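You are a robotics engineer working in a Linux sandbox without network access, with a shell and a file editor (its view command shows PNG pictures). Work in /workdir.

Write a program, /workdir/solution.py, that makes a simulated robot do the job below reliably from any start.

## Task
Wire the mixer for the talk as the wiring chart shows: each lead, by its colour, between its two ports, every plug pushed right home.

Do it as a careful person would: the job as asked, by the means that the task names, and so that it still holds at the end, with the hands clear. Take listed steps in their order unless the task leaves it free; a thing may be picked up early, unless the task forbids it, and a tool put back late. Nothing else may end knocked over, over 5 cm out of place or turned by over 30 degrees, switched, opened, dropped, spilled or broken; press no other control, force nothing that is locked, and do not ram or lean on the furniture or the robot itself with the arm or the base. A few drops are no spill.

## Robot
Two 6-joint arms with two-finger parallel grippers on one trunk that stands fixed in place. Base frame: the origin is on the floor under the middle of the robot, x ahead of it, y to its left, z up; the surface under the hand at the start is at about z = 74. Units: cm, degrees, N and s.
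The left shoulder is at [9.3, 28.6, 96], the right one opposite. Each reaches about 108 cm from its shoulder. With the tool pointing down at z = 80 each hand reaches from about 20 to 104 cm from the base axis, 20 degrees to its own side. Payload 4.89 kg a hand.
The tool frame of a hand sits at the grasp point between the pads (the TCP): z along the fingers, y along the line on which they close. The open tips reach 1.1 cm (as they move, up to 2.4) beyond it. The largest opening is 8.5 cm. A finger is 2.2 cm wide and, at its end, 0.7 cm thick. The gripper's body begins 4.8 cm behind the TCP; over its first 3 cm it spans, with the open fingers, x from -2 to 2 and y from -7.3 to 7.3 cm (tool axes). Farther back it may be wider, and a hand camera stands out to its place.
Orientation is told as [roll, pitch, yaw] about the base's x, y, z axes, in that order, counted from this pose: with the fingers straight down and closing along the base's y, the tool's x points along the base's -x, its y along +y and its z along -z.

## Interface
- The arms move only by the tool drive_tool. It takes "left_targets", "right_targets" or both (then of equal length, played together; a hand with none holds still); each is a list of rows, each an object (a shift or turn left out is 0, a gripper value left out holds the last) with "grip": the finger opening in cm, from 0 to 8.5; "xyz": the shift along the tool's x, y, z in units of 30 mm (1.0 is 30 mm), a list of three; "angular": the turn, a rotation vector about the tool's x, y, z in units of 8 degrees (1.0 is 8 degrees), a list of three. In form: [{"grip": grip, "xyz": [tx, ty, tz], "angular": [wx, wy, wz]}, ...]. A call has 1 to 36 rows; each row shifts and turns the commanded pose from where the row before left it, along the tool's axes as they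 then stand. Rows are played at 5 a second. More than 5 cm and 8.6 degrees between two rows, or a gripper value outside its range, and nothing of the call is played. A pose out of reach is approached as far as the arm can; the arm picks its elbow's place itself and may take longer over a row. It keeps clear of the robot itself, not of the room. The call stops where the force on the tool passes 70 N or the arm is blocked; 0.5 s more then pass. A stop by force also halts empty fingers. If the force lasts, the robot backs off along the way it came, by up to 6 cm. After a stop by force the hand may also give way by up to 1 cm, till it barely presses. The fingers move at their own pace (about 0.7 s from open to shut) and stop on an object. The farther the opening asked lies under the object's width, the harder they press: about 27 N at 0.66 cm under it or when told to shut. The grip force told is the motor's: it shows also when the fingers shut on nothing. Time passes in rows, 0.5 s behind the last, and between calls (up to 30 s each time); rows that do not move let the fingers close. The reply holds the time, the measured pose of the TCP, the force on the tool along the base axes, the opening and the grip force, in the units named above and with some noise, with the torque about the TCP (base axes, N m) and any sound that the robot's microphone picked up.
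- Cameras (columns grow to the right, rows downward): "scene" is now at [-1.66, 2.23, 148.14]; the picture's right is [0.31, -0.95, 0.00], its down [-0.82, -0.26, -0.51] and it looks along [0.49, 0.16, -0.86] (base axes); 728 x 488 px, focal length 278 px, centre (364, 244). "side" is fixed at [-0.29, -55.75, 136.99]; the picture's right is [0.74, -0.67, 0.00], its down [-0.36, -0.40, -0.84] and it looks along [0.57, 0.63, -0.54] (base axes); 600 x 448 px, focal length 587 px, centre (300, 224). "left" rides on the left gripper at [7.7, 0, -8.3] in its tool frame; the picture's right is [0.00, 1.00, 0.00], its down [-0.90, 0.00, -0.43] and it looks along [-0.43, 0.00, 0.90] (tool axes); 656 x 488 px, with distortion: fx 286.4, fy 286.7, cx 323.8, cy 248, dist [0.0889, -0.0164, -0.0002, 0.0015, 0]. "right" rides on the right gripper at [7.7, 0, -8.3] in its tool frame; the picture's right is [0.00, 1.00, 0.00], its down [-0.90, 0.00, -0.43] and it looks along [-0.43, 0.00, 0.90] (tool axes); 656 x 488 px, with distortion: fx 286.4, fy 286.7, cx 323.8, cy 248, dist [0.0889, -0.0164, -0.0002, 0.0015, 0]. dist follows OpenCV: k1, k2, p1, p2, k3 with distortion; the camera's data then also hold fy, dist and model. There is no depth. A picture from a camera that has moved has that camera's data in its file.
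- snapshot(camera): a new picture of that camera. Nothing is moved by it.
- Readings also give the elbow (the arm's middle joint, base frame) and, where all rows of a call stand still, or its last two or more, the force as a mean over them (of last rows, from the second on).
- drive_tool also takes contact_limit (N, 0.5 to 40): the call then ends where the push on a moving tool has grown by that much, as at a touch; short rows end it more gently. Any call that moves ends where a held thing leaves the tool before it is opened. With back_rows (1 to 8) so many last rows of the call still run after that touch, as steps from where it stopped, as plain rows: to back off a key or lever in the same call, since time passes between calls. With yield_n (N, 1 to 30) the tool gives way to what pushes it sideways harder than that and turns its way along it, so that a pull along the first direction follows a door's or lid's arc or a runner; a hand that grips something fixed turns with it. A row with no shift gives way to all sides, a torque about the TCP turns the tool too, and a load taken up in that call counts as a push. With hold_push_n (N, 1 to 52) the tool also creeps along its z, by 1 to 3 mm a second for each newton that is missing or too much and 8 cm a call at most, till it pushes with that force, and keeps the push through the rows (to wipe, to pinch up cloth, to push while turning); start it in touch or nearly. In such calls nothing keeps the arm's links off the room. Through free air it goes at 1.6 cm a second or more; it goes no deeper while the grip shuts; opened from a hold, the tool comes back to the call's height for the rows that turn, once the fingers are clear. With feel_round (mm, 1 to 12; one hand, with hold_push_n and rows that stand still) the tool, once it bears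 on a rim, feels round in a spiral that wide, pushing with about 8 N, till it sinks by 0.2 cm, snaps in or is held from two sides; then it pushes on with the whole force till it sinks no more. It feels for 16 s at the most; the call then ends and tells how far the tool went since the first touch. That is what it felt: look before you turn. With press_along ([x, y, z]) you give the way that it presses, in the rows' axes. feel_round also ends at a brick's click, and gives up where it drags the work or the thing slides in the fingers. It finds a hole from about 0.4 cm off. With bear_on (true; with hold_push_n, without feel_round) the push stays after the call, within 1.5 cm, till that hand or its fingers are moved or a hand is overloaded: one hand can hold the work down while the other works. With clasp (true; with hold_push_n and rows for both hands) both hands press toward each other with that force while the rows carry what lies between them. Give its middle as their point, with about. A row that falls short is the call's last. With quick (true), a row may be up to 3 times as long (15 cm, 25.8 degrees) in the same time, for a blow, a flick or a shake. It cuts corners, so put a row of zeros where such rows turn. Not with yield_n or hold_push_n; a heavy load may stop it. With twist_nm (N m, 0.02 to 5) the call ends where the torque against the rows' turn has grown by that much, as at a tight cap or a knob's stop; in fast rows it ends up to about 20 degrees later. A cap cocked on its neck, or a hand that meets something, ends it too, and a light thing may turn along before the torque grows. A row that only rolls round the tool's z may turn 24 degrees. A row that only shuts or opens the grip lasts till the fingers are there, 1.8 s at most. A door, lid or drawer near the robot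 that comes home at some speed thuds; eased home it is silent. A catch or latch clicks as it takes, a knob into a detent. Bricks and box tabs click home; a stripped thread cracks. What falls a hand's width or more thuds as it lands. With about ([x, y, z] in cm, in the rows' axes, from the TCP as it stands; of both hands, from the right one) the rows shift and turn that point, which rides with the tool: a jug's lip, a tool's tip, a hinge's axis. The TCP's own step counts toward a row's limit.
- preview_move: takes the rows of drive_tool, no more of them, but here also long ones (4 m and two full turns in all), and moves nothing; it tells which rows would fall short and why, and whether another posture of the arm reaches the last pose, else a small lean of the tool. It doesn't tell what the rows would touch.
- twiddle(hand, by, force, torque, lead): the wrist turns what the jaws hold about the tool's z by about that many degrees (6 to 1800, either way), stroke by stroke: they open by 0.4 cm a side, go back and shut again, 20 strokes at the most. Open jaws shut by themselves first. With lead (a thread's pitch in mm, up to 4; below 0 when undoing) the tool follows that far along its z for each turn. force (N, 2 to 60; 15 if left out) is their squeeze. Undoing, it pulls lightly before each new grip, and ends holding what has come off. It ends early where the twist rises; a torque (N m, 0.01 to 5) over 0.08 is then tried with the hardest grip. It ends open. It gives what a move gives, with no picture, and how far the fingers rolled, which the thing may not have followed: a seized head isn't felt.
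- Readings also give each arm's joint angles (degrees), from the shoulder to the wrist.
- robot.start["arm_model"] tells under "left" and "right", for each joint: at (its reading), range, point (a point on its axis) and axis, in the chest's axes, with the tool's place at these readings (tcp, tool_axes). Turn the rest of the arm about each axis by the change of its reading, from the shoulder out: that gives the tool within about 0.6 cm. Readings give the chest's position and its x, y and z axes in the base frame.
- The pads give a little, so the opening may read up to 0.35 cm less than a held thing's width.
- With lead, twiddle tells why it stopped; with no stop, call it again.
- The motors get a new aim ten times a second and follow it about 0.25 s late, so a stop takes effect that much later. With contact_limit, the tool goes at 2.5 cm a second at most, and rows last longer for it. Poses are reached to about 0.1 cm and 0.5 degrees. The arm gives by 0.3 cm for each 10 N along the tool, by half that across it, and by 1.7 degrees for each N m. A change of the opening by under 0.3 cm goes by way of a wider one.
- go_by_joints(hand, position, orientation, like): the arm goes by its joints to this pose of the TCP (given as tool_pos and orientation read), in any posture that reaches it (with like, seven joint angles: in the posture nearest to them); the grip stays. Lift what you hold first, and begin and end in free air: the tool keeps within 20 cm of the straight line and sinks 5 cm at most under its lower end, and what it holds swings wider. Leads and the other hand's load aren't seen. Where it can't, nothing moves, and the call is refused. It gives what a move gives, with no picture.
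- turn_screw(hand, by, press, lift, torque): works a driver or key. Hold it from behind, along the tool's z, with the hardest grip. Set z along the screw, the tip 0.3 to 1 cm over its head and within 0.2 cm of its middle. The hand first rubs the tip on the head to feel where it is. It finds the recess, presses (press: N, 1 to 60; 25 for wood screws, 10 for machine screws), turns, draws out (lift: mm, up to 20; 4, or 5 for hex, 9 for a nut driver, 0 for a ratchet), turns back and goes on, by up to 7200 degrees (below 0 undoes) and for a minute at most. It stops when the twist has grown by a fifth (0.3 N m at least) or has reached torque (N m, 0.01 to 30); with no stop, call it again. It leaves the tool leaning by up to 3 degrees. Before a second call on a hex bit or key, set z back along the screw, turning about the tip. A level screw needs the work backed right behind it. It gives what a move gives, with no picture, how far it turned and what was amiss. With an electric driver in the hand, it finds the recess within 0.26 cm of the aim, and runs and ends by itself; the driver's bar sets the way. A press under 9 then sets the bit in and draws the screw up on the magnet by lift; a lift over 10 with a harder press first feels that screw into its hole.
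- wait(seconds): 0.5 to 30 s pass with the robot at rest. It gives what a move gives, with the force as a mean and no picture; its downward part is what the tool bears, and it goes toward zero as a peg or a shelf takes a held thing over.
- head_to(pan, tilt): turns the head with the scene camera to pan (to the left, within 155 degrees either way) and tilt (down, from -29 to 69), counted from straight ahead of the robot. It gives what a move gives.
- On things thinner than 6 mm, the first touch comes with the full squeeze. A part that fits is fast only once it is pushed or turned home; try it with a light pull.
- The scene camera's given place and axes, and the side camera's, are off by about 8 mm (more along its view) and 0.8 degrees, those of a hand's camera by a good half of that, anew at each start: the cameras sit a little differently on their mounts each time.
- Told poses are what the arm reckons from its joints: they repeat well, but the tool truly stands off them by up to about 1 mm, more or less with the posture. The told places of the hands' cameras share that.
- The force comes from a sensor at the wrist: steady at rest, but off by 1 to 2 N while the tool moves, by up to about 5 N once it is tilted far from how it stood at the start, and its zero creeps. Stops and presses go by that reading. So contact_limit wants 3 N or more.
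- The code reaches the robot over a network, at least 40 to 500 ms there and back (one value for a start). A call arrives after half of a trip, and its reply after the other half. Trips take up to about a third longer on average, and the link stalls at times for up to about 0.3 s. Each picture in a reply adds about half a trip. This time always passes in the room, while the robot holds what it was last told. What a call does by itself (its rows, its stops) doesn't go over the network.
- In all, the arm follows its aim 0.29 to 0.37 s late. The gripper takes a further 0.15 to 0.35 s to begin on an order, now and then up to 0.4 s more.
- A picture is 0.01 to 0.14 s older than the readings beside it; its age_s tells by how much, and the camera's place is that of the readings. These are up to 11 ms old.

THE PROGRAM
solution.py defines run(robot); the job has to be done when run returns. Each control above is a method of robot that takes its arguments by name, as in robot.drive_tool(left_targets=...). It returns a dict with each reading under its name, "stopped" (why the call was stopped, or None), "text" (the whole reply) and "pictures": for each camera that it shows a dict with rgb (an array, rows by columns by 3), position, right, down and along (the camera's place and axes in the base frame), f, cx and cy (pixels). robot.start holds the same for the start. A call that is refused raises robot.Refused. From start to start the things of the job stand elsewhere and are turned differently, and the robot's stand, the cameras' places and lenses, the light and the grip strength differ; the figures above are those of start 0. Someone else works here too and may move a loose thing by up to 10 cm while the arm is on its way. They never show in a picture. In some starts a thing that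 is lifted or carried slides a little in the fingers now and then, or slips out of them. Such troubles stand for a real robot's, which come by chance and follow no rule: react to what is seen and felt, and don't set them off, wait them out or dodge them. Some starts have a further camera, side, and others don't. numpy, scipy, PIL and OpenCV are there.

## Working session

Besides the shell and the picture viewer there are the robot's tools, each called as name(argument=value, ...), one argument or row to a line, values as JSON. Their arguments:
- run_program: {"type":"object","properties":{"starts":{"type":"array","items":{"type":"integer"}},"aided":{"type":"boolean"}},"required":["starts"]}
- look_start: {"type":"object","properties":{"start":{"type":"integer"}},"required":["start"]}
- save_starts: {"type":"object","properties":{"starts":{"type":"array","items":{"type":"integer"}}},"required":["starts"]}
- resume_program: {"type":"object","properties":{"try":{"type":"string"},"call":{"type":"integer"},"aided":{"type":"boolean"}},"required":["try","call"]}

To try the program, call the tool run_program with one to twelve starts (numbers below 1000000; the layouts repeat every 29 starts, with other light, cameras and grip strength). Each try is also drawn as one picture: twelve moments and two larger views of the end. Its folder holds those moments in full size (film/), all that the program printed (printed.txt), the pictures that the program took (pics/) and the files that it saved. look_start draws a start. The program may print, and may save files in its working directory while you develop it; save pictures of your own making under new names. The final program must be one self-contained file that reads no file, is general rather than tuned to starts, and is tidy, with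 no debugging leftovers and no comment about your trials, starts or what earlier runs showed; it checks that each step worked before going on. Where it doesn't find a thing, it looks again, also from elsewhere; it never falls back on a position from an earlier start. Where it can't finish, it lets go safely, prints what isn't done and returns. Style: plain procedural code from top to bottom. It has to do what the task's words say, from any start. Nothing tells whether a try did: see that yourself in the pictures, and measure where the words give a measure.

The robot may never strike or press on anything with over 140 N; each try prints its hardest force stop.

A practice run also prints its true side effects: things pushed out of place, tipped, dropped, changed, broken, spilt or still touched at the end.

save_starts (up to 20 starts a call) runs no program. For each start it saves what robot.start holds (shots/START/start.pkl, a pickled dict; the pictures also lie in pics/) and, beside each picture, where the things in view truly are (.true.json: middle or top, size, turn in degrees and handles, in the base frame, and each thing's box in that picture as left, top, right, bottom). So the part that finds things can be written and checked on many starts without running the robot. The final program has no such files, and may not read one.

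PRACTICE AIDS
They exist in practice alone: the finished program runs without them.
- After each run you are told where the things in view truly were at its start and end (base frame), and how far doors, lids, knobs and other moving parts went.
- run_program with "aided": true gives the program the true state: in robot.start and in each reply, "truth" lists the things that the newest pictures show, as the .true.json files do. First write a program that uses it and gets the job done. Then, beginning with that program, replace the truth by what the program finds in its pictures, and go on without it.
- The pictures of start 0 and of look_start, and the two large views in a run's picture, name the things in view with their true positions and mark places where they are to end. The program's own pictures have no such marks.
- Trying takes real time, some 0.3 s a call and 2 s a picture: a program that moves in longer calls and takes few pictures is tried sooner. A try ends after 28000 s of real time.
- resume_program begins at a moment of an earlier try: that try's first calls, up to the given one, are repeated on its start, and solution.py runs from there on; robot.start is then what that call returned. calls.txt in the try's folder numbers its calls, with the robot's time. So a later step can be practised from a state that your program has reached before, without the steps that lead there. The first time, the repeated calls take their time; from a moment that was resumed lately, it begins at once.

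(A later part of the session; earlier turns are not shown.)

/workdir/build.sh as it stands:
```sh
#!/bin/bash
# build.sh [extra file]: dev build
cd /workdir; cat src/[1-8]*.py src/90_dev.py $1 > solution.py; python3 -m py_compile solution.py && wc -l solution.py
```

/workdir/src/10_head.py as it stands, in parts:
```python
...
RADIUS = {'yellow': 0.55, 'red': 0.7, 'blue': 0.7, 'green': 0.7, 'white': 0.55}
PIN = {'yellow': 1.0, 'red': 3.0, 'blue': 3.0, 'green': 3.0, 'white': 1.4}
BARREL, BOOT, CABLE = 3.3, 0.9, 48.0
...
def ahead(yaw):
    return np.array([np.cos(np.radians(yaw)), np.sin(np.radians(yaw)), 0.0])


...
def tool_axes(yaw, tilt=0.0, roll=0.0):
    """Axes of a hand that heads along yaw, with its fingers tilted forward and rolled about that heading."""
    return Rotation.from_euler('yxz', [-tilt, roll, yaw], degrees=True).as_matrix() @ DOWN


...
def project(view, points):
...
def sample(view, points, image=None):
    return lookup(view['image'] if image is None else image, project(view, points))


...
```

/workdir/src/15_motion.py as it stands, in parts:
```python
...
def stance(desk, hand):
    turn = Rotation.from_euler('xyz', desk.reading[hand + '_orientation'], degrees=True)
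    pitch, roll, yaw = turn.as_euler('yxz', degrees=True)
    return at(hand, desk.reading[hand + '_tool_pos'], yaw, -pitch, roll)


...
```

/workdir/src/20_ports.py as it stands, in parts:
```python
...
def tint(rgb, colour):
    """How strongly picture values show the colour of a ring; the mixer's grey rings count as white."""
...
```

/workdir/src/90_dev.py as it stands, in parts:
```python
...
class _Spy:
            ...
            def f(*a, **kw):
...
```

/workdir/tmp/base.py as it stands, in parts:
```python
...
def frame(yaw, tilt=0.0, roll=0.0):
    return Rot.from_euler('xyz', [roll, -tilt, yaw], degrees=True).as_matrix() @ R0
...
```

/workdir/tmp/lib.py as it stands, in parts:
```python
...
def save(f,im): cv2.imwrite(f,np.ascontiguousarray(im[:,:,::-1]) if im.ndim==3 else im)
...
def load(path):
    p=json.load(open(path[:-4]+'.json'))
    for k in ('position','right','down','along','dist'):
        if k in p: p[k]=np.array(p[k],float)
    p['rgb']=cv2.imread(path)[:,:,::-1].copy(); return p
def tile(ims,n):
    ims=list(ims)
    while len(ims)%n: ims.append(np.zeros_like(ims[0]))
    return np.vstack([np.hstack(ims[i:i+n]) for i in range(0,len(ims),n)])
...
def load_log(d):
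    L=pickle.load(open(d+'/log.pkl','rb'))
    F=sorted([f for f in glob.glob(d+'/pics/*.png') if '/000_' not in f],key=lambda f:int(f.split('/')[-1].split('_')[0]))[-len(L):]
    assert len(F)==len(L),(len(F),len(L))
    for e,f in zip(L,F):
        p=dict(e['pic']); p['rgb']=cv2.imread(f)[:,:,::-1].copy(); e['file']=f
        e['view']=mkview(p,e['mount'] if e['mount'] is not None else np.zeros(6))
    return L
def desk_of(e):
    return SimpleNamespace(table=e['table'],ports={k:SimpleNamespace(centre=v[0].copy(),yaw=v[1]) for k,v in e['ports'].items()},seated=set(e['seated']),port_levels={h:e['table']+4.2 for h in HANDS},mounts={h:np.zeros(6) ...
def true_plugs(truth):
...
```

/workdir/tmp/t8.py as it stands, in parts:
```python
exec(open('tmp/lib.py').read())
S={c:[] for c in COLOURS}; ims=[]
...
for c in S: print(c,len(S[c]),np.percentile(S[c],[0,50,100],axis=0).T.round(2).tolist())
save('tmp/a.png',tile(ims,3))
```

```bash
cd /workdir; sed 's/\[\([0-9]*\)s #/[#/' runs/008_start59/notes.txt | grep -v "search\|calib\|{'mixer" | cut -c1-420; tail -3 runs/008_start65/notes.txt | cut -c1-300
```

```text
[#51] inspect yellow [51.03, 31.11, 74.58] 88.5 1.1100000143051147 clean True 0.0
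[#57] pick yellow left [51.0, 30.25, 76.62, 88.5, 15.0, 0.0] above 0.01 width 1.12 F [0.1, 0.3, 0.4] hold [-0.29, 0.0, 2.36]
[#60] port yellow yellow [59.29, 39.54, 78.18] 6.5 moved [-0.0, -0.02, 0.0]
[#85] yellow yellow -1.63:-0(-1,0) -1.43:0(-0,0) -1.23:0(-0,0) -1.03:0(-0,-0) -0.83:-0(-1,0) -0.65:2(-1,2) -0.54:3(-1,3) -0.39:6(-1,3) -0.27:9(1,4) -0.19:12(2,4) 0.16:9(0,3)SNAP 0.20:12(2,4) 0.44:13(-1,8) 0.64:9(-0,0) 0.99:5(-1,-2) 1.15:7(-0,1) 1.36:7(-1,1) 1.57:6(-1,0) 1.69:11(1,2) 1.71:14(-0,2) 1.74:20(2,4) 1.80:25(4,5)
[#99] inspect red [40.07, 29.69, 74.58] 82.5 1.1399999856948853 clean True 0.0
[#105] pick red left [39.96, 28.88, 76.62, 82.5, 15.0, 0.0] above -0.0 width 1.4 F [0.2, 0.2, -0.1] hold [-0.28, -0.0, 2.17]
[#108] port red red [60.45, 29.36, 78.18] -5.0 moved [-0.01, -0.01, 0.0]
[#138] red red -3.60:-0(-0,0) -3.45:-0(-0,0) -3.22:-0(0,0) -3.02:-0(-0,0) -2.90:0(0,0) -2.67:0(-0,0) -2.50:1(1,2) -2.31:1(1,3) -2.12:1(2,4) -1.93:2(2,4) -1.77:3(2,4) -1.53:3(1,4) -1.40:3(1,4) -1.20:3(2,4) -1.04:5(2,5) -0.98:8(1,6) -0.88:11(2,6) -0.58:9(2,5) -0.38:9(3,5) -0.21:9(3,5) -0.02:10(2,5) 0.18:10(3,5)SNAP 0.19:17(2,6) 0.20:20(2,7) 0.49:18(1,5) 0.58:22(1,6) 0.59:24(0,7)
[#152] inspect blue [54.15, 32.61, 74.58] 91.5 0.8899999856948853 clean False 0.0
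[#152] shift blue [54.15, 32.61, 74.58] 91.5 to [49.62, 33.99, 74.58] 91.5
[#158] pick blue left [54.16, 32.31, 76.42, 91.5, 0.0, 0.0] above -0.01 width 1.37 F [0.3, 0.4, 0.9] hold [-0.34, -0.0, 1.84]
[#166] inspect blue [49.1, 34.06, 74.58] 94.5 1.0299999713897705 clean True 0.0
[#172] pick blue left [49.16, 33.24, 76.62, 94.5, 15.0, 0.0] above -0.01 width 1.44 F [0.0, 0.3, 1.3] hold [-0.22, -0.0, 2.15]
[#176] port blue blue [57.96, 17.46, 78.18] -4.0 moved [0.01, -0.01, 0.0]
[#206] blue blue -3.61:-1(0,-0) -3.38:-0(-0,0) -3.15:-0(-0,-1) -3.03:-0(0,0) -2.85:-0(1,0) -2.72:3(0,1) -2.70:8(1,0) -2.68:15(0,2) -2.55:15(0,1) -2.33:13(0,0) -1.97:9(-0,0) -1.81:10(-0,-1) -1.62:10(-0,1) -1.40:10(-1,2) -1.28:12(0,4) -1.01:12(1,3) -0.76:11(1,2) -0.59:10(0,1) -0.43:11(0,2) -0.21:11(-1,2) -0.08:11(0,3) 0.14:11(-1,2) 0.32:11(-1,2) 0.41:15(-2,2) 0.53:15(-3,1) 0.58:19(-4,-0) 0.63:23(-4,-1)
[#217] inspect yellow [47.12, -2.16, 74.58] -81.0 1.1100000143051147 clean False 1.1399999856948853
[#217] shift yellow [47.12, -2.16, 74.58] -81.0 to [51.56, -1.46, 74.58] -81.0
[#222] TROUBLE yellow mixer the fingers came down on something at the yellow plug
[#230] inspect red [39.6, -10.89, 74.58] -106.5 1.2200000286102295 clean True 0.0
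[#236] pick red right [39.84, -10.11, 76.62, -106.5, 15.0, 0.0] above -0.01 width 1.4 F [-1.0, -0.1, 0.6] hold [-0.27, 0.0, 2.18]
[#239] port red mixer [59.36, 3.06, 78.32] -8.5 moved [-0.0, 0.18, 0.14]
[#270] red mixer -3.53:0(1,0) -3.35:0(-0,0) -3.12:0(0,0) -2.93:0(-0,0) -2.73:-0(-0,-1) -2.65:2(-1,0) -2.42:2(-2,2) -2.21:2(-2,3) -2.02:1(-2,3) -1.87:2(-2,3) -1.65:4(-4,3) -1.47:3(-4,3) -1.22:3(-3,2) -1.07:4(-4,2) -0.94:7(-5,3) -0.87:9(-5,3) -0.78:12(-5,4) -0.55:10(-4,4) -0.32:10(-4,4) -0.11:10(-5,4) 0.07:10(-5,4) 0.24:12(-5,4)SNAP 0.24:16(-5,5) 0.35:19(-4,5) 0.57:17(-1,3) 0.70:19(-1,2) 0.80:22(1,2) 0.80:27(-2,4)
[#283] inspect blue [54.35, -20.57, 74.58] -78.0 1.1799999475479126 clean True 0.0
[#289] pick blue right [54.18, -19.77, 76.62, -78.0, 15.0, 0.0] above -0.01 width 1.4 F [-1.6, -0.6, 0.6] hold [-0.25, -0.0, 2.17]
[#292] port blue mixer [59.07, -1.19, 78.32] -10.5 moved [-0.42, 0.32, 0.0]
[#320] blue mixer -3.59:1(0,-0) -3.49:1(-0,-1) -3.26:0(-1,-1) -3.03:1(-1,-0) -2.81:1(-1,-1) -2.64:1(-1,-0) -2.50:2(-3,-1) -2.31:2(-3,1) -2.06:1(-3,-1) -1.92:3(-3,2) -1.75:4(-3,1) -1.54:4(-4,3) -1.30:3(-3,1) -1.13:4(-3,0) -1.05:6(-3,1) -0.92:10(-4,4) -0.85:12(-3,4) -0.60:10(-3,3) -0.41:10(-4,2) -0.21:10(-4,4) -0.02:10(-4,2)SNAP 0.16:11(-4,3) 0.17:15(-4,2) 0.17:22(-5,5) 0.19:28(-5,6)
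[#334] inspect white [52.22, -31.48, 74.58] -91.5 1.1299999952316284 clean True 0.0
[#334] shift white [52.22, -31.48, 74.58] -91.5 to [49.22, -31.4, 74.58] -91.5
[#340] pick white right [52.02, -31.17, 76.58, -91.5, 0.0, 6.0] above -0.02 width 1.12 F [-0.1, 0.7, 1.0] hold [-0.27, -0.0, 2.13]
[#348] inspect white [49.28, -31.45, 74.58] -91.5 1.0800000429153442 clean True 0.0
[#354] pick white right [49.3, -30.59, 76.62, -91.5, 15.0, 0.0] above -0.02 width 1.12 F [-0.7, 0.4, 0.4] hold [-0.23, 0.0, 2.33]
[#357] port white white [58.26, -35.05, 78.32] 1.0 moved [-0.02, 0.03, 0.0]
[#388] white white -2.02:-1(0,0) -1.81:-1(-0,0) -1.61:-1(-0,0) -1.38:-0(-0,0) -1.20:-0(-0,0) -1.07:2(-2,1) -0.82:2(-2,1) -0.69:4(-3,3) -0.42:4(-2,3) -0.38:6(-2,4) -0.23:10(-4,4) -0.18:11(-3,4) 0.15:8(-4,5)SNAP 0.27:11(-2,4) 0.46:10(-0,4) 0.67:10(1,3) 0.99:6(0,1) 1.19:2(0,-5) 1.40:4(-0,-4) 1.60:7(0,1) 1.76:8(0,2) 1.96:8(0,4) 2.14:7(-0,2) 2.37:8(1,2) 2.62:6(-1,-1) 2.76:8(-0,2) 2.99:8(-1,2) 3.02:12(-1,-0)
[#404] inspect green [34.16, -18.54, 74.58] -94.5 1.190000057220459 clean True 0.0
[#410] pick green right [34.22, -17.72, 76.62, -94.5, 15.0, 0.0] above -0.02 width 1.4 F [-0.7, -0.6, 0.8] hold [-0.29, -0.0, 2.17]
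[#413] port green green [60.95, -21.87, 78.32] -0.5 moved [0.08, 0.22, 0.14]
[#441] green green -3.59:0(1,0) -3.40:0(-1,1) -3.18:0(-0,0) -3.02:1(0,1) -2.82:0(0,-0) -2.68:2(-0,1) -2.47:2(-1,1) -2.27:1(-2,2) -2.09:2(-2,3) -1.91:3(-3,4) -1.74:4(-3,4) -1.53:3(-3,3) -1.31:4(-2,3) -1.21:3(-2,3) -1.04:6(-3,4) -0.94:9(-3,5) -0.83:11(-3,5) -0.58:9(-1,3) -0.35:9(-2,4) -0.17:9(-3,5) -0.03:9(-2,4) 0.20:10(-2,4)SNAP 0.25:14(-2,6) 0.25:19(-3,7) 0.30:25(-5,7)
[#453] inspect green [43.73, 23.67, 74.58] 87.0 1.1299999952316284 clean False 1.2100000381469727
[#453] shift green [43.73, 23.67, 74.58] 87.0 to [48.22, 23.43, 74.58] 87.0
[#459] pick green left [43.65, 22.17, 76.42, 87.0, 0.0, 0.0] above 0.37 width 1.4 F [-0.9, 0.6, 1.3] hold [-1.5, -0.0, 2.15]
[#468] inspect green [48.14, 23.43, 74.58] 84.0 1.1100000143051147 clean True 0.0
[#474] pick green left [48.05, 22.61, 76.62, 84.0, 15.0, 0.0] above -0.0 width 1.4 F [-0.3, 0.8, 0.9] hold [-0.23, 0.0, 2.17]
[#477] port green mixer [58.27, -5.82, 78.18] -10.5 moved [-0.17, -0.18, -0.14]
[#519] green mixer -3.57:0(-0,-0) -3.44:0(-0,-0) -3.17:0(-0,-0) -3.02:0(0,0) -2.79:0(-0,-0) -2.61:-0(-0,-0) -2.39:1(1,1) -2.26:1(2,1) -2.07:1(2,2) -1.88:1(1,1) -1.73:4(2,2) -1.57:6(2,3) -1.32:4(3,3) -1.14:4(2,3) -1.05:7(2,4) -0.96:9(3,4) -0.84:12(3,4) -0.58:11(4,4) -0.36:11(2,3) -0.16:11(3,3) -0.02:11(3,3) 0.23:12(4,4)SNAP 0.24:15(3,4) 0.25:21(4,8) 0.46:21(3,7) 0.73:17(-1,5) 0.89:11(-4,-3) 1.09:20(-3,6) 1.28:19(-5,5)
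[#531] inspect white [47.59, 10.47, 74.58] 99.0 1.1699999570846558 clean True 0.0
[#537] pick white right [47.73, 9.62, 76.62, 99.0, 15.0, 0.0] above 0.02 width 1.12 F [-0.5, 0.4, 1.1] hold [-0.27, -0.0, 2.31]
[#540] port white mixer [60.33, -10.94, 78.32] -2.0 moved [-0.14, -0.13, 0.14]
[#564] white mixer -2.01:-0(-1,0) -1.79:-0(-0,0) -1.59:-0(-1,0) -1.40:-0(-1,-0) -1.20:-1(-1,1) -0.99:-0(-1,0) -0.89:1(-2,0) -0.87:5(-3,1) -0.60:4(-4,2) -0.39:2(-4,2) -0.25:5(-4,3) -0.13:8(-5,4) -0.01:12(-7,4) 0.31:9(-5,3)SNAP 0.40:11(-6,4) 0.64:10(-5,3) 0.74:11(-7,3) 0.95:10(-8,2) 1.12:12(-8,2) 1.12:17(-8,4) 1.14:23(-8,4)
[284s #149] search blue [([50.9, -20.9], -88, 1.13), ([50.9, 31.9], 87, 0.92)]
[288s #151] inspect blue [50.86, 32.06, 74.59] 90.0 1.1799999475479126 clean True 0.0
[288s #151] TROUBLE blue blue the blue plug lies out of reach of the fingers
```

View /workdir/runs/008_start59/film.png

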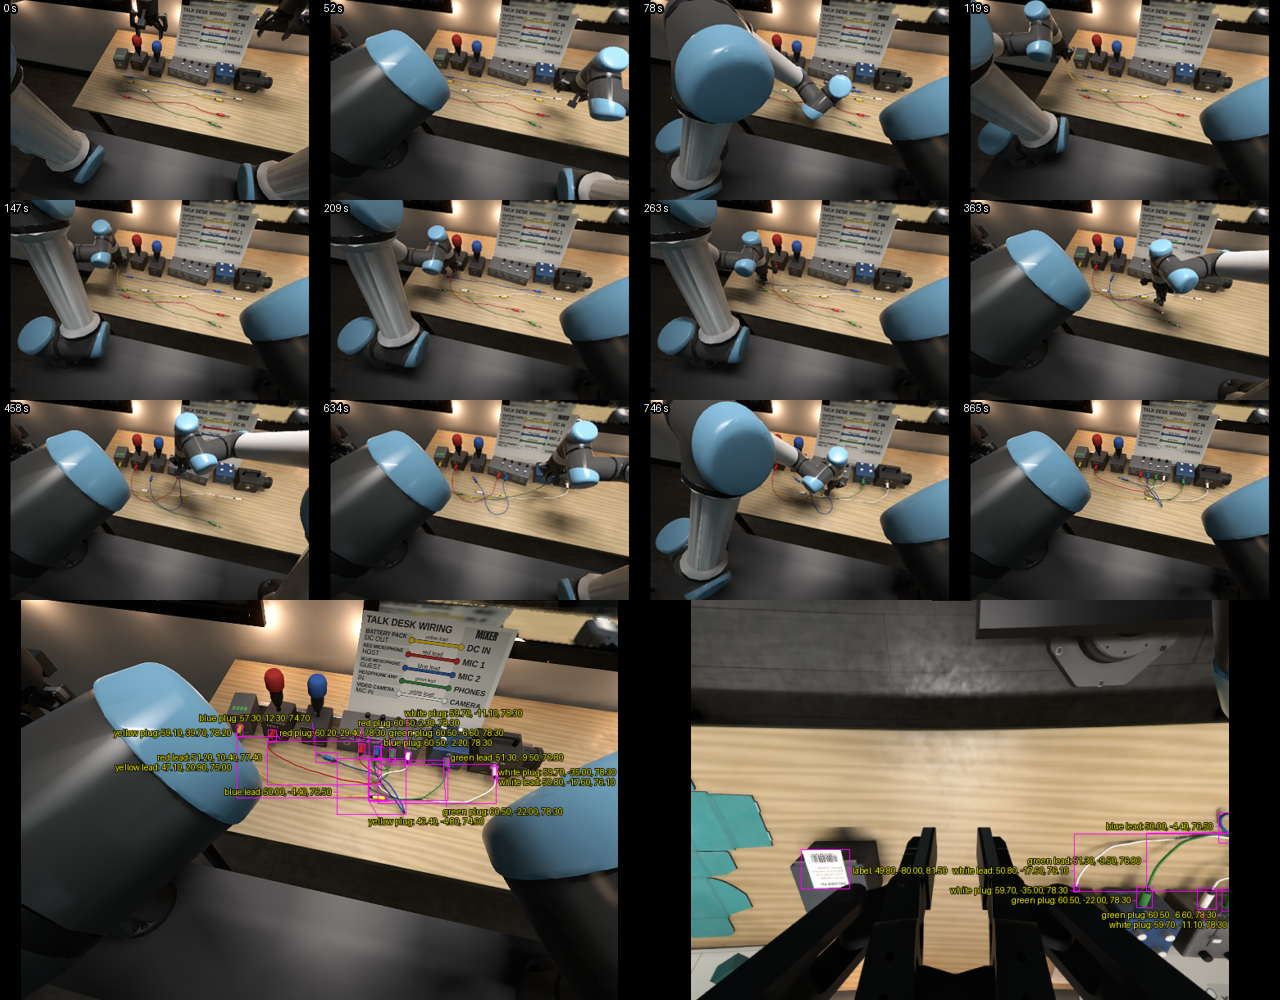

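```bash
cd /workdir && cat > tmp/show.py <<'E'
exec(open('tmp/lib.py').read())
# show.py run ncols scale crop(u0,v0,u1,v1|-) call-numbers...
d=sys.argv[1]; L=pickle.load(open(d+'/log.pkl','rb')); n=int(sys.argv[2]); sc=float(sys.argv[3]); crop=sys.argv[4]
F=sorted([f for f in glob.glob(d+'/pics/*.png') if '/000_' not in f],key=lambda f:int(f.split('/')[-1].split('_')[0]))[-len(L):]
ims=[]
for a in sys.argv[5:]:
    i=min(range(len(L)),key=lambda i:abs(L[i]['n']-int(a)))
    im=cv2.imread(F[i])
    if crop!='-':
        u0,v0,u1,v1=map(int,crop.split(',')); im=im[v0:v1,u0:u1]
        im=(255*(im/255.)**0.65).astype(np.uint8)
    im=cv2.resize(im,None,fx=sc,fy=sc,interpolation=cv2.INTER_CUBIC if sc>1 else cv2.INTER_AREA)
    cv2.putText(im,f"#{L[i]['n']} {L[i]['cam'][0]}",(4,16),0,.55,(0,255,255),1); ims.append(im)
cv2.imwrite('tmp/a.png',tile(ims,n))
E
python3 -c "
import pickle; print([e['n'] for e in pickle.load(open('runs/008_start59/log.pkl','rb'))])"; python3 tmp/show.py runs/008_start59 6 1.5 224,130,424,470 58 60 63 106 108 111 173 176 179 355 357 360; grep "yellow yellow -" runs/008_start65/notes.txt
```

```text
[5, 7, 10, 12, 14, 16, 18, 20, 22, 24, 26, 28, 31, 33, 35, 37, 39, 41, 43, 45, 47, 49, 51, 58, 60, 63, 95, 97, 99, 106, 108, 111, 148, 150, 152, 166, 173, 176, 179, 215, 217, 227, 230, 237, 239, 242, 281, 283, 290, 292, 295, 330, 332, 334, 348, 355, 357, 360, 394, 396, 398, 401, 404, 411, 413, 416, 450, 453, 468, 475, 477, 480, 528, 531, 538, 540, 543]
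[180s #89] yellow yellow -1.49:-0(1,0) -1.33:-0(0,-0) -1.09:-0(1,-0) -0.92:-1(1,-1) -0.79:1(-1,1) -0.64:2(-1,1) -0.51:5(-1,1) -0.37:8(-0,2) -0.19:8(-0,1) -0.04:9(0,1) 0.16:9(1,1)SNAP 0.32:9(0,1) 0.60:6(0,-0) 0.82:7(0,1) 1.09:5(-0,1) 1.29:7(-0,2) 1.48:5(0,0) 1.65:5(0,0) 1.82:6(0,1) 2.04:6(0,0) 2.23:5(0,0) 2.44:6(-0,0) 2.69:6(1,-0) 2.89:5(0,1) 3.07:6(0,1)
```

View /workdir/tmp/a.png

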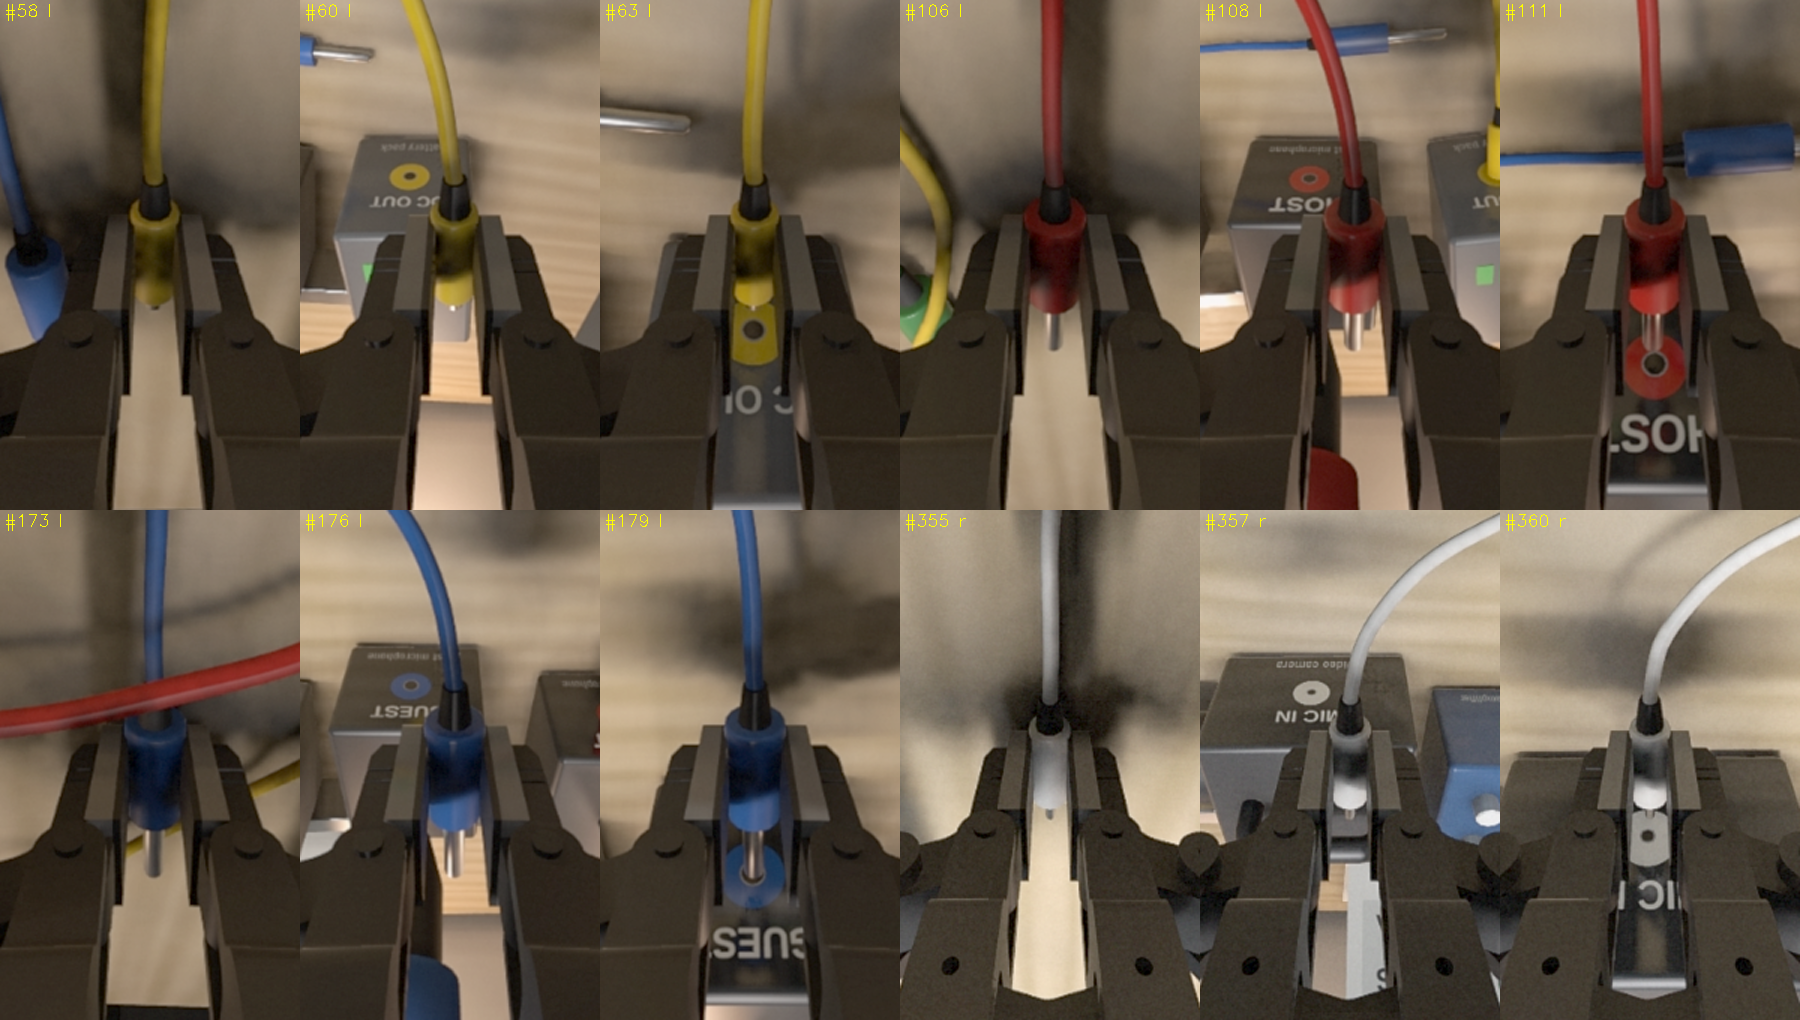

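```bash
cd /workdir && python3 tmp/show.py runs/008_start59 3 1.0 - 215 217 450 453 528 531; sed -n '/^#21[89]\|^#22[0-2]/p' runs/008_start59/replies.txt | grep -o "^#[0-9]* \|right_tool_pos: [^|]*\|right_ft_force: [^|]*\|stopped[^|]*\|touch[^|]*" | tr '\n' ' '; sed -n '/^#221/p' runs/008_start59/replies.txt | cut -c 500-1200
```

```text
#218  right_tool_pos: [29.79, -57.95, 104.93]  right_ft_force: [0.5, -0.3, 0.2]  #219  right_tool_pos: [29.8, -57.95, 104.93]  right_ft_force: [0.1, 0.2, 0.2]  #220  right_tool_pos: [29.79, -57.95, 104.93]  right_ft_force: [0.3, 0.0, 0.5]  #221  right_tool_pos: [29.79, -57.95, 104.93]  right_ft_force: [0.3, -0.2, 0.3]  stopped in row 11 (left hand): the force on the tool changed by as much as was asked; the commanded pose now lies on the row's line, as far along as the tool got #222  right_tool_pos: [29.79, -57.95, 104.93]  right_ft_force: [0.2, -0.5, 0.4]  ist_torque: [0.02, 0.05, 0.01] | right_gripper_width: 8.53 | right_grasp_force: 0.0 | right_joint angles: [-61.7, -34.0, 0.0, 127.0, 92.9, 90.0, -61.3] | right_elbow: [-4.59, -20.81, 131.31] | left joints allow a turn about the tool's z of: [120.0, -220.0] | chest position: [0.0, -0.01, 96.01] | chest axes: [[1.0, 0.0, 0.0], [0.0, 1.0, 0.0], [0.0, 0.0, 1.0]] | head pan, tilt: [12.8, 58.0] | stopped in row 11 (left hand): the force on the tool changed by as much as was asked; the commanded pose now lies on the row's line, as far along as the tool got
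```

View /workdir/tmp/a.png

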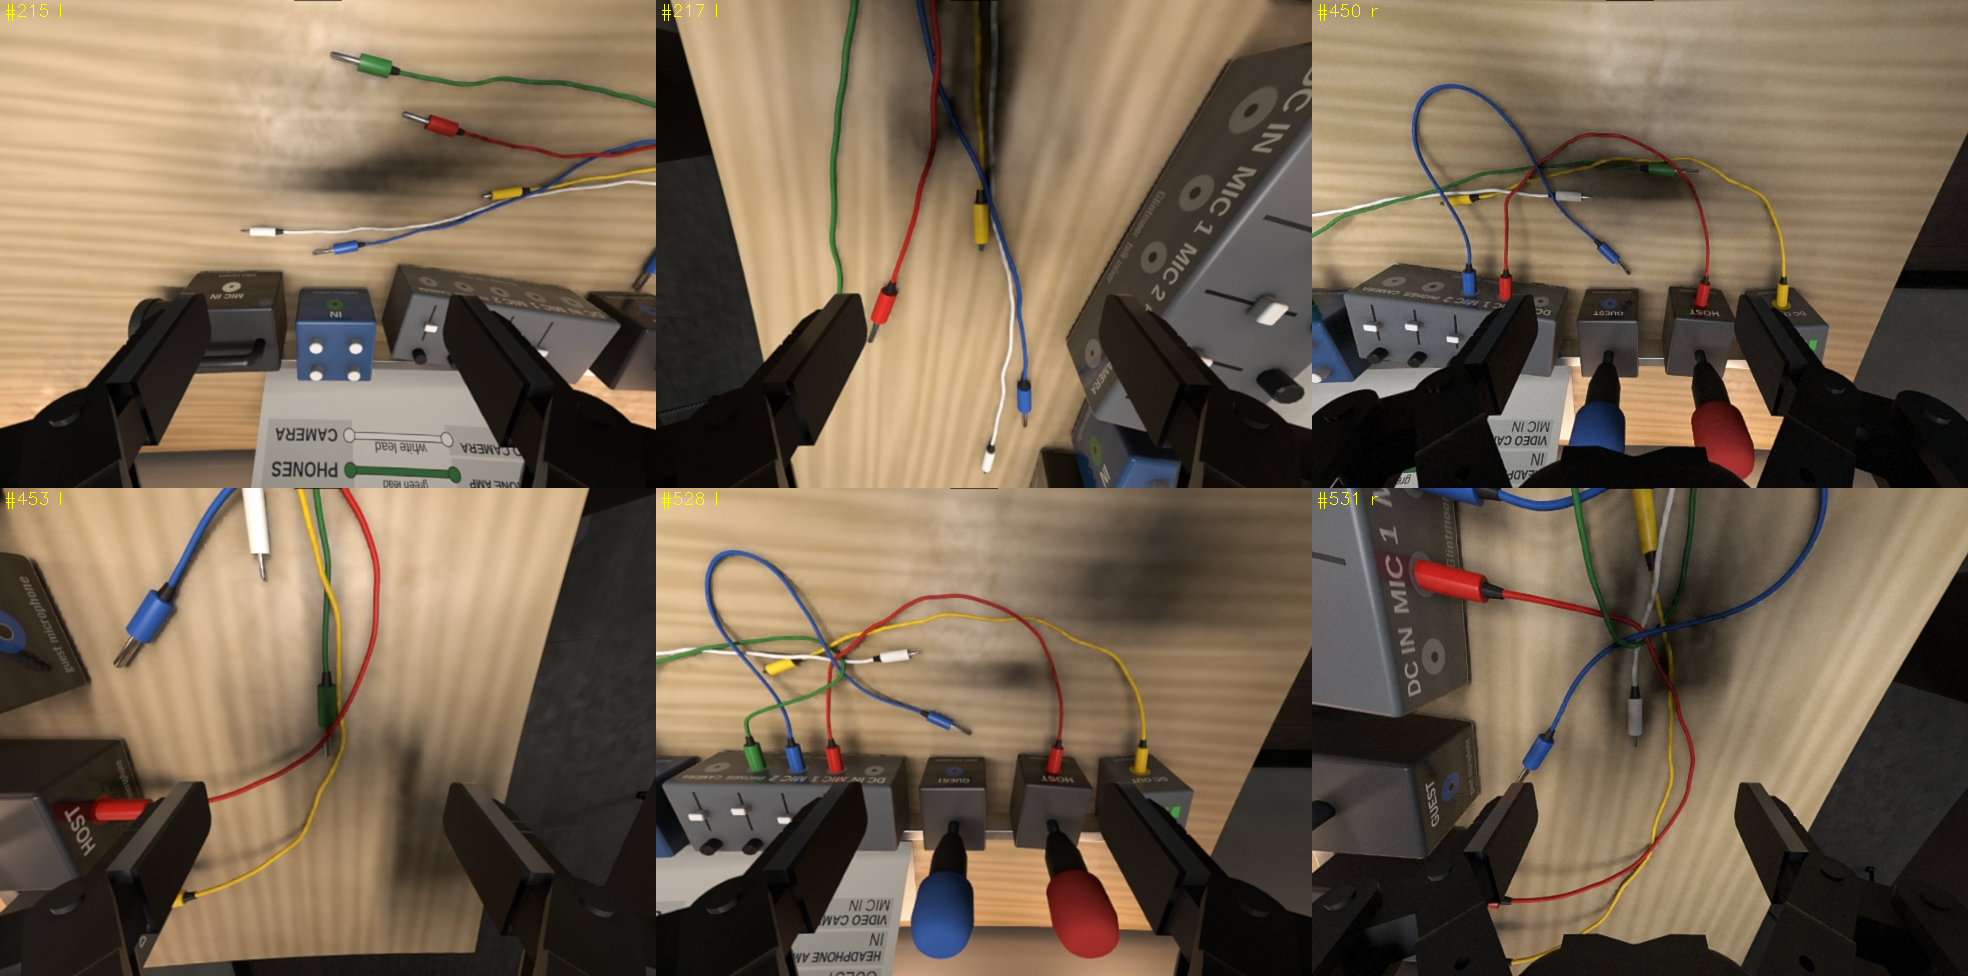

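```bash
cd /workdir
cat > tmp/t9.py <<'E'
exec(open('tmp/lib.py').read())
L=load_log('runs/008_start59'); ims=[]
def like(rgb,colour):
    v = rgb[...,2]-0.7*rgb[...,0] if colour=='white' else tint(rgb,colour)
    return v
for e in L:
    r=e['reading']; h=e['cam']; w=r[h+'_gripper_width']
    if w>2: continue
    desk=desk_of(e); S=stance(desk,h); A=tool_axes(*S[3:]); v=e['view']
    P=min(true_plugs(e['truth']),key=lambda p:np.linalg.norm(p.centre-S[:3]))
    col=P.colour; rad=RADIUS[col]
    c0=np.array([-0.27,0,2.17 if rad>.6 else 2.33]); a0=ahead(0)@tool_axes(0,15)
    ct=(P.centre-S[:3])@A
    print(e['n'],col,'true centre',(ct-c0).round(2),'pitch',round(np.degrees(np.arcsin(P.dz))+15-S[4],1))
    c=S[:3]+A@c0; a=A@a0; y=A[:,1]; u=np.cross(a,y)
    s,t=np.meshgrid(np.arange(-4,4,.03),np.arange(-1.2,1.2,.03),indexing='ij')
    pts=c+s[...,None]*a+t[...,None]*y+np.sqrt(np.maximum(rad**2-t**2,0))[...,None]*u*0
    im=sample(v,pts); lk=like(im,col); n=lk/(im.max(-1)+25)
    ims.append(np.hstack([(255*(im/255)**.6).astype(np.uint8),np.repeat(np.clip(n*(700 if col=='white' else 400),0,255).astype(np.uint8)[...,None],3,-1)]))
save('tmp/a.png',cv2.resize(tile(ims,9),None,fx=1.35,fy=1.35))
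E
python3 tmp/t9.py | awk 'NR%3!=2'
```

```text
58 yellow true centre [ 0.11 -0.03 -0.07] pitch 0.1
63 yellow true centre [ 0.12  0.06 -0.08] pitch 0.1
106 red true centre [ 0.01 -0.02 -0.02] pitch -0.0
111 red true centre [ 0.13  0.08 -0.08] pitch 0.2
173 blue true centre [ 0.19 -0.   -0.26] pitch 6.9
179 blue true centre [ 0.14  0.1  -0.25] pitch 6.9
237 red true centre [ 0.21  0.06 -0.07] pitch -0.4
242 red true centre [ 0.15 -0.03 -0.06] pitch -0.0
290 blue true centre [ 0.1   0.01 -0.04] pitch -0.1
295 blue true centre [ 0.08  0.07 -0.06] pitch -0.1
355 white true centre [ 0.12  0.05 -0.09] pitch 0.4
360 white true centre [ 0.18 -0.03 -0.07] pitch 0.4
411 green true centre [ 0.07  0.05 -0.04] pitch -0.1
416 green true centre [ 0.1   0.   -0.06] pitch 0.2
475 green true centre [ 0.19 -0.04 -0.06] pitch 0.4
480 blue true centre [-3.66  4.65  0.77] pitch 0.7
538 white true centre [ 0.29 -0.03 -0.17] pitch 0.4
543 green true centre [ -3.27 -10.98   0.91] pitch 0.5
```

View /workdir/tmp/a.png

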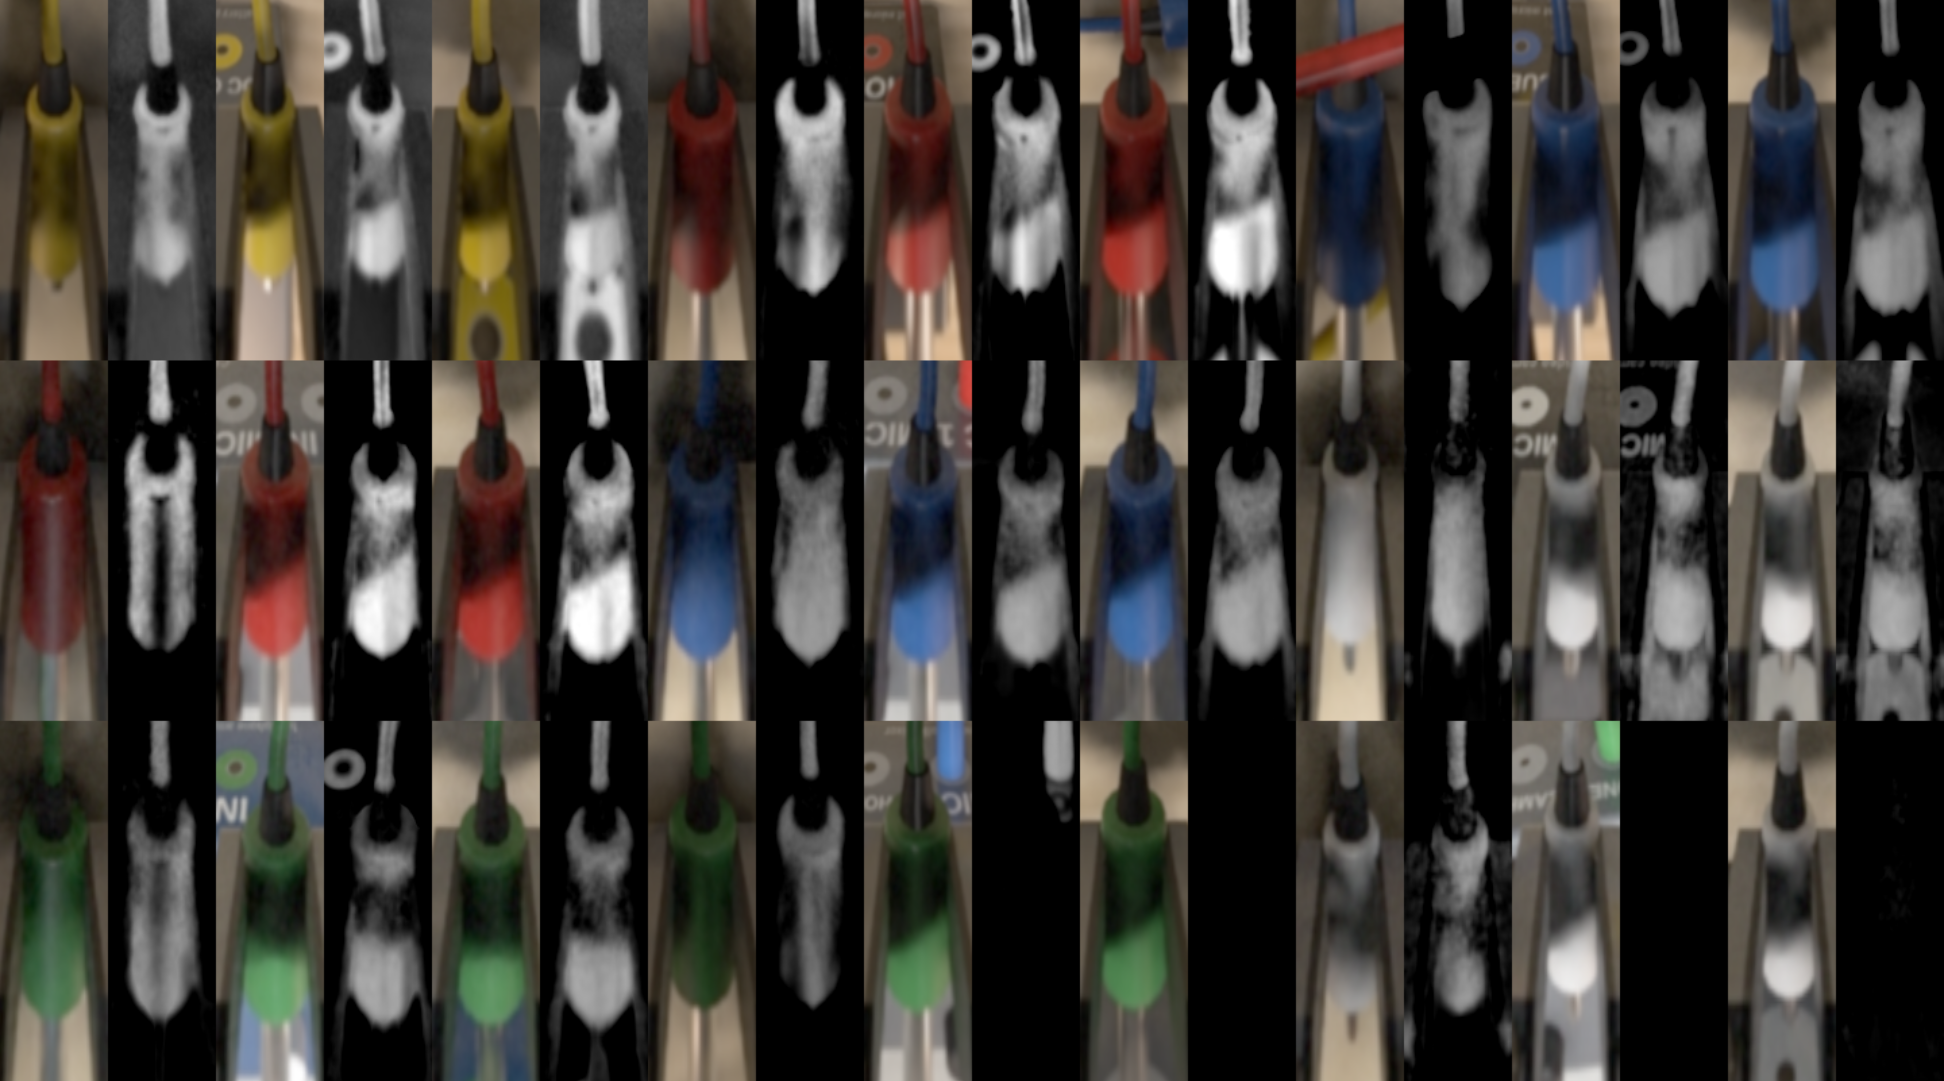

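```bash
cd /workdir && cat > src/45_inhand.py <<'E'


# ---------------------------------------------------------------- seeing a held plug

def arc_points(hand_at, centre, axis, along, radius, angles):
    """Points on the upper side of a circle round a held plug's axis, in the base frame."""
    axes = tool_axes(*hand_at[3:])
    side = np.array([0.0, 1.0, 0.0])
    ring = np.outer(np.cos(angles), np.cross(axis, side)) + np.outer(np.sin(angles), side)
    return hand_at[:3] + (centre[..., None, :] + along * axis + radius * ring) @ axes.T


def pitched(axis, angle):
    """A held plug's axis with its tip raised by an angle."""
    return Rotation.from_rotvec([0.0, -angle, 0.0], degrees=True).apply(axis)


def measure_hold(desk, hold, view):
    """Correct the place and pitch of a held plug, from its barrel's front rim and the foot of its boot."""
    hand_at, rgb, radius = stance(desk, hold.hand), view['image'], RADIUS[hold.colour]
    shade = rgb[..., 2] - 0.7 * rgb[..., 0] if hold.colour == 'white' else tint(rgb, hold.colour)
    shade = np.maximum(shade, 0) / (rgb.max(-1) + 25)
    along, across = np.meshgrid(np.arange(-1.3, 1.3, 0.02), np.arange(-0.3, 0.3, 0.02))
    centres = hold.centre + along[..., None] * hold.axis + across[..., None] * [0.0, 1.0, 0.0]
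    angles = np.linspace(-1.3, 1.3, 15)
    marks = ((BARREL / 2 - 0.05, radius - 0.02, 1), (-BARREL / 2, 0.58 * radius, -1))
    seen, clear = [], []
    for end, size, sign in marks:
        inner, outer = (sample(view, arc_points(hand_at, centres, hold.axis, end + gap, size + gap, angles), shade)
                        for gap in (-0.09, 0.09))
        edge = cv2.GaussianBlur(np.sqrt(np.maximum(sign * (inner - outer), 0)).mean(-1), (0, 0), 1.5) ** 2
        best = centres[np.unravel_index(edge.argmax(), edge.shape)]
        seen.append(project(view, arc_points(hand_at, best, hold.axis, end, size, [0.0]))[0])
        clear.append(edge.max())

    def misses(change):
        centre, axis = hold.centre + change[0] * hold.axis + [0.0, change[1], change[2]], pitched(hold.axis, change[3])
        model = [project(view, arc_points(hand_at, centre, axis, end, size, [0.0]))[0] for end, size, _ in marks]
        return np.r_[np.ravel(np.subtract(model, seen)) / 0.7, change / [0.2, 0.2, 0.2, 3.0]]

    raw = -misses(np.zeros(4))[:4] * 0.7
    change = least_squares(misses, np.zeros(4)).x
    return raw, np.array(clear), change
E
cat > tmp/t10.py <<'E'
exec(open('tmp/lib.py').read())
L=load_log('runs/008_start59')
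cols=iter(np.repeat(['yellow','red','blue','red','blue','white','green','green','white'],3))
for e in L:
    r=e['reading']; h=e['cam']; w=r[h+'_gripper_width']
    if w>2: continue
    col=str(next(cols)); desk=desk_of(e); rad=RADIUS[col]
    hold=SimpleNamespace(hand=h,colour=col,centre=np.array([-0.15,0,2.12 if rad>.6 else 2.27]),axis=ahead(0)@tool_axes(0,15))
    raw,clear,ch=measure_hold(desk,hold,e['view'])
    print(e['n'],h[0],col,'raw',raw.round(1),'clear',clear.round(2),'change',ch.round(2),'tip up',round(-ch[2]*.97+np.radians(ch[3])*(1.65+PIN[col]),2))
E
python3 tmp/t10.py
```

```text
58 l yellow raw [-0.5 -0.8  0.  -0.4] clear [0.22 0.42] change [-0.02 -0.01  0.02 -0.38] tip up -0.04
60 l yellow raw [-0.4 -1.4 -1.1 -0.8] clear [0.34 0.44] change [-0.02 -0.03  0.05 -0.49] tip up -0.07
63 l yellow raw [-7.1 10.5 -1.1 -0.4] clear [0.14 0.43] change [-0.   -0.15 -0.37  8.  ] tip up 0.72
106 l red raw [-1.  -0.8 -0.6 -1.2] clear [0.32 0.47] change [-0.03 -0.03  0.02  0.17] tip up -0.01
108 l red raw [-1.  -0.8 -0.6 -0.4] clear [0.34 0.4 ] change [-0.02 -0.03  0.02 -0.36] tip up -0.05
111 l red raw [-0.   0.5 -0.6 -0.8] clear [0.45 0.43] change [-0.01 -0.01 -0.01  0.96] tip up 0.09
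173 l blue raw [ 2.9  1.1 -1.1 -3.2] clear [0.18 0.25] change [-0.05  0.03 -0.01  3.22] tip up 0.27
176 l blue raw [-0.6  4.3 -1.7 -2.8] clear [0.34 0.24] change [-0.05 -0.05 -0.14  5.08] tip up 0.55
179 l blue raw [ 0.9  5.1  0.1 -3.2] clear [0.31 0.24] change [-0.06  0.01 -0.17  5.91] tip up 0.64
237 r red raw [-1.7 -0.7 -1.  -1.3] clear [0.28 0.43] change [-0.04 -0.06  0.03  0.44] tip up 0.01
239 r red raw [1.7 0.2 2.4 1. ] clear [0.52 0.38] change [ 0.03  0.09 -0.01 -0.57] tip up -0.04
242 r red raw [2.1 1.7 2.4 0.7] clear [0.53 0.36] change [ 0.03  0.1  -0.06  0.94] tip up 0.13
290 r blue raw [0.  1.2 0.5 0.7] clear [0.36 0.21] change [ 0.03  0.01 -0.04  0.52] tip up 0.08
292 r blue raw [1.7 2.6 1.9 2.6] clear [0.32 0.23] change [ 0.09  0.08 -0.1   0.19] tip up 0.11
295 r blue raw [2.5 2.6 2.9 1.3] clear [0.33 0.23] change [ 0.06  0.12 -0.09  1.24] tip up 0.19
355 r white raw [-0.4  0.5  0.5  2.3] clear [0.19 0.1 ] change [ 0.06  0.   -0.02 -1.41] tip up -0.05
357 r white raw [2.1 1.4 4.7 1.6] clear [0.11 0.15] change [ 0.06  0.16 -0.05 -0.03] tip up 0.05
360 r white raw [1.7 1.7 2.4 3.2] clear [0.11 0.13] change [ 0.1   0.09 -0.07 -1.14] tip up 0.0
411 r green raw [-1.2  0.7 -0.  -0.3] clear [0.31 0.22] change [-0.   -0.03 -0.02  0.91] tip up 0.1
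413 r green raw [2.5 2.4 2.9 2.6] clear [0.34 0.22] change [ 0.09  0.12 -0.09 -0.01] tip up 0.08
416 r green raw [2.5 2.6 2.4 1.6] clear [0.34 0.22] change [ 0.06  0.11 -0.09  0.97] tip up 0.17
475 l green raw [-0.4 -4.8  0.1 -3.6] clear [0.13 0.23] change [-0.11 -0.    0.15 -1.14] tip up -0.23
477 l green raw [-1.4 -1.7  0.6 -2.8] clear [0.33 0.18] change [-0.08 -0.01  0.04  0.56] tip up 0.0
480 l green raw [-0.4 -2.2 -0.5 -5.6] clear [0.36 0.22] change [-0.14 -0.02  0.07  2.15] tip up 0.11
538 r white raw [0.8 2.2 1.9 3.6] clear [0.16 0.16] change [ 0.11  0.06 -0.08 -1.  ] tip up 0.03
540 r white raw [-5.9  5.4  2.4  0.3] clear [0.05 0.13] change [ 0.08 -0.07 -0.16  4.99] tip up 0.42
543 r white raw [2.  0.  2.8 1.6] clear [0.06 0.15] change [ 0.04  0.11 -0.   -1.33] tip up -0.07
```

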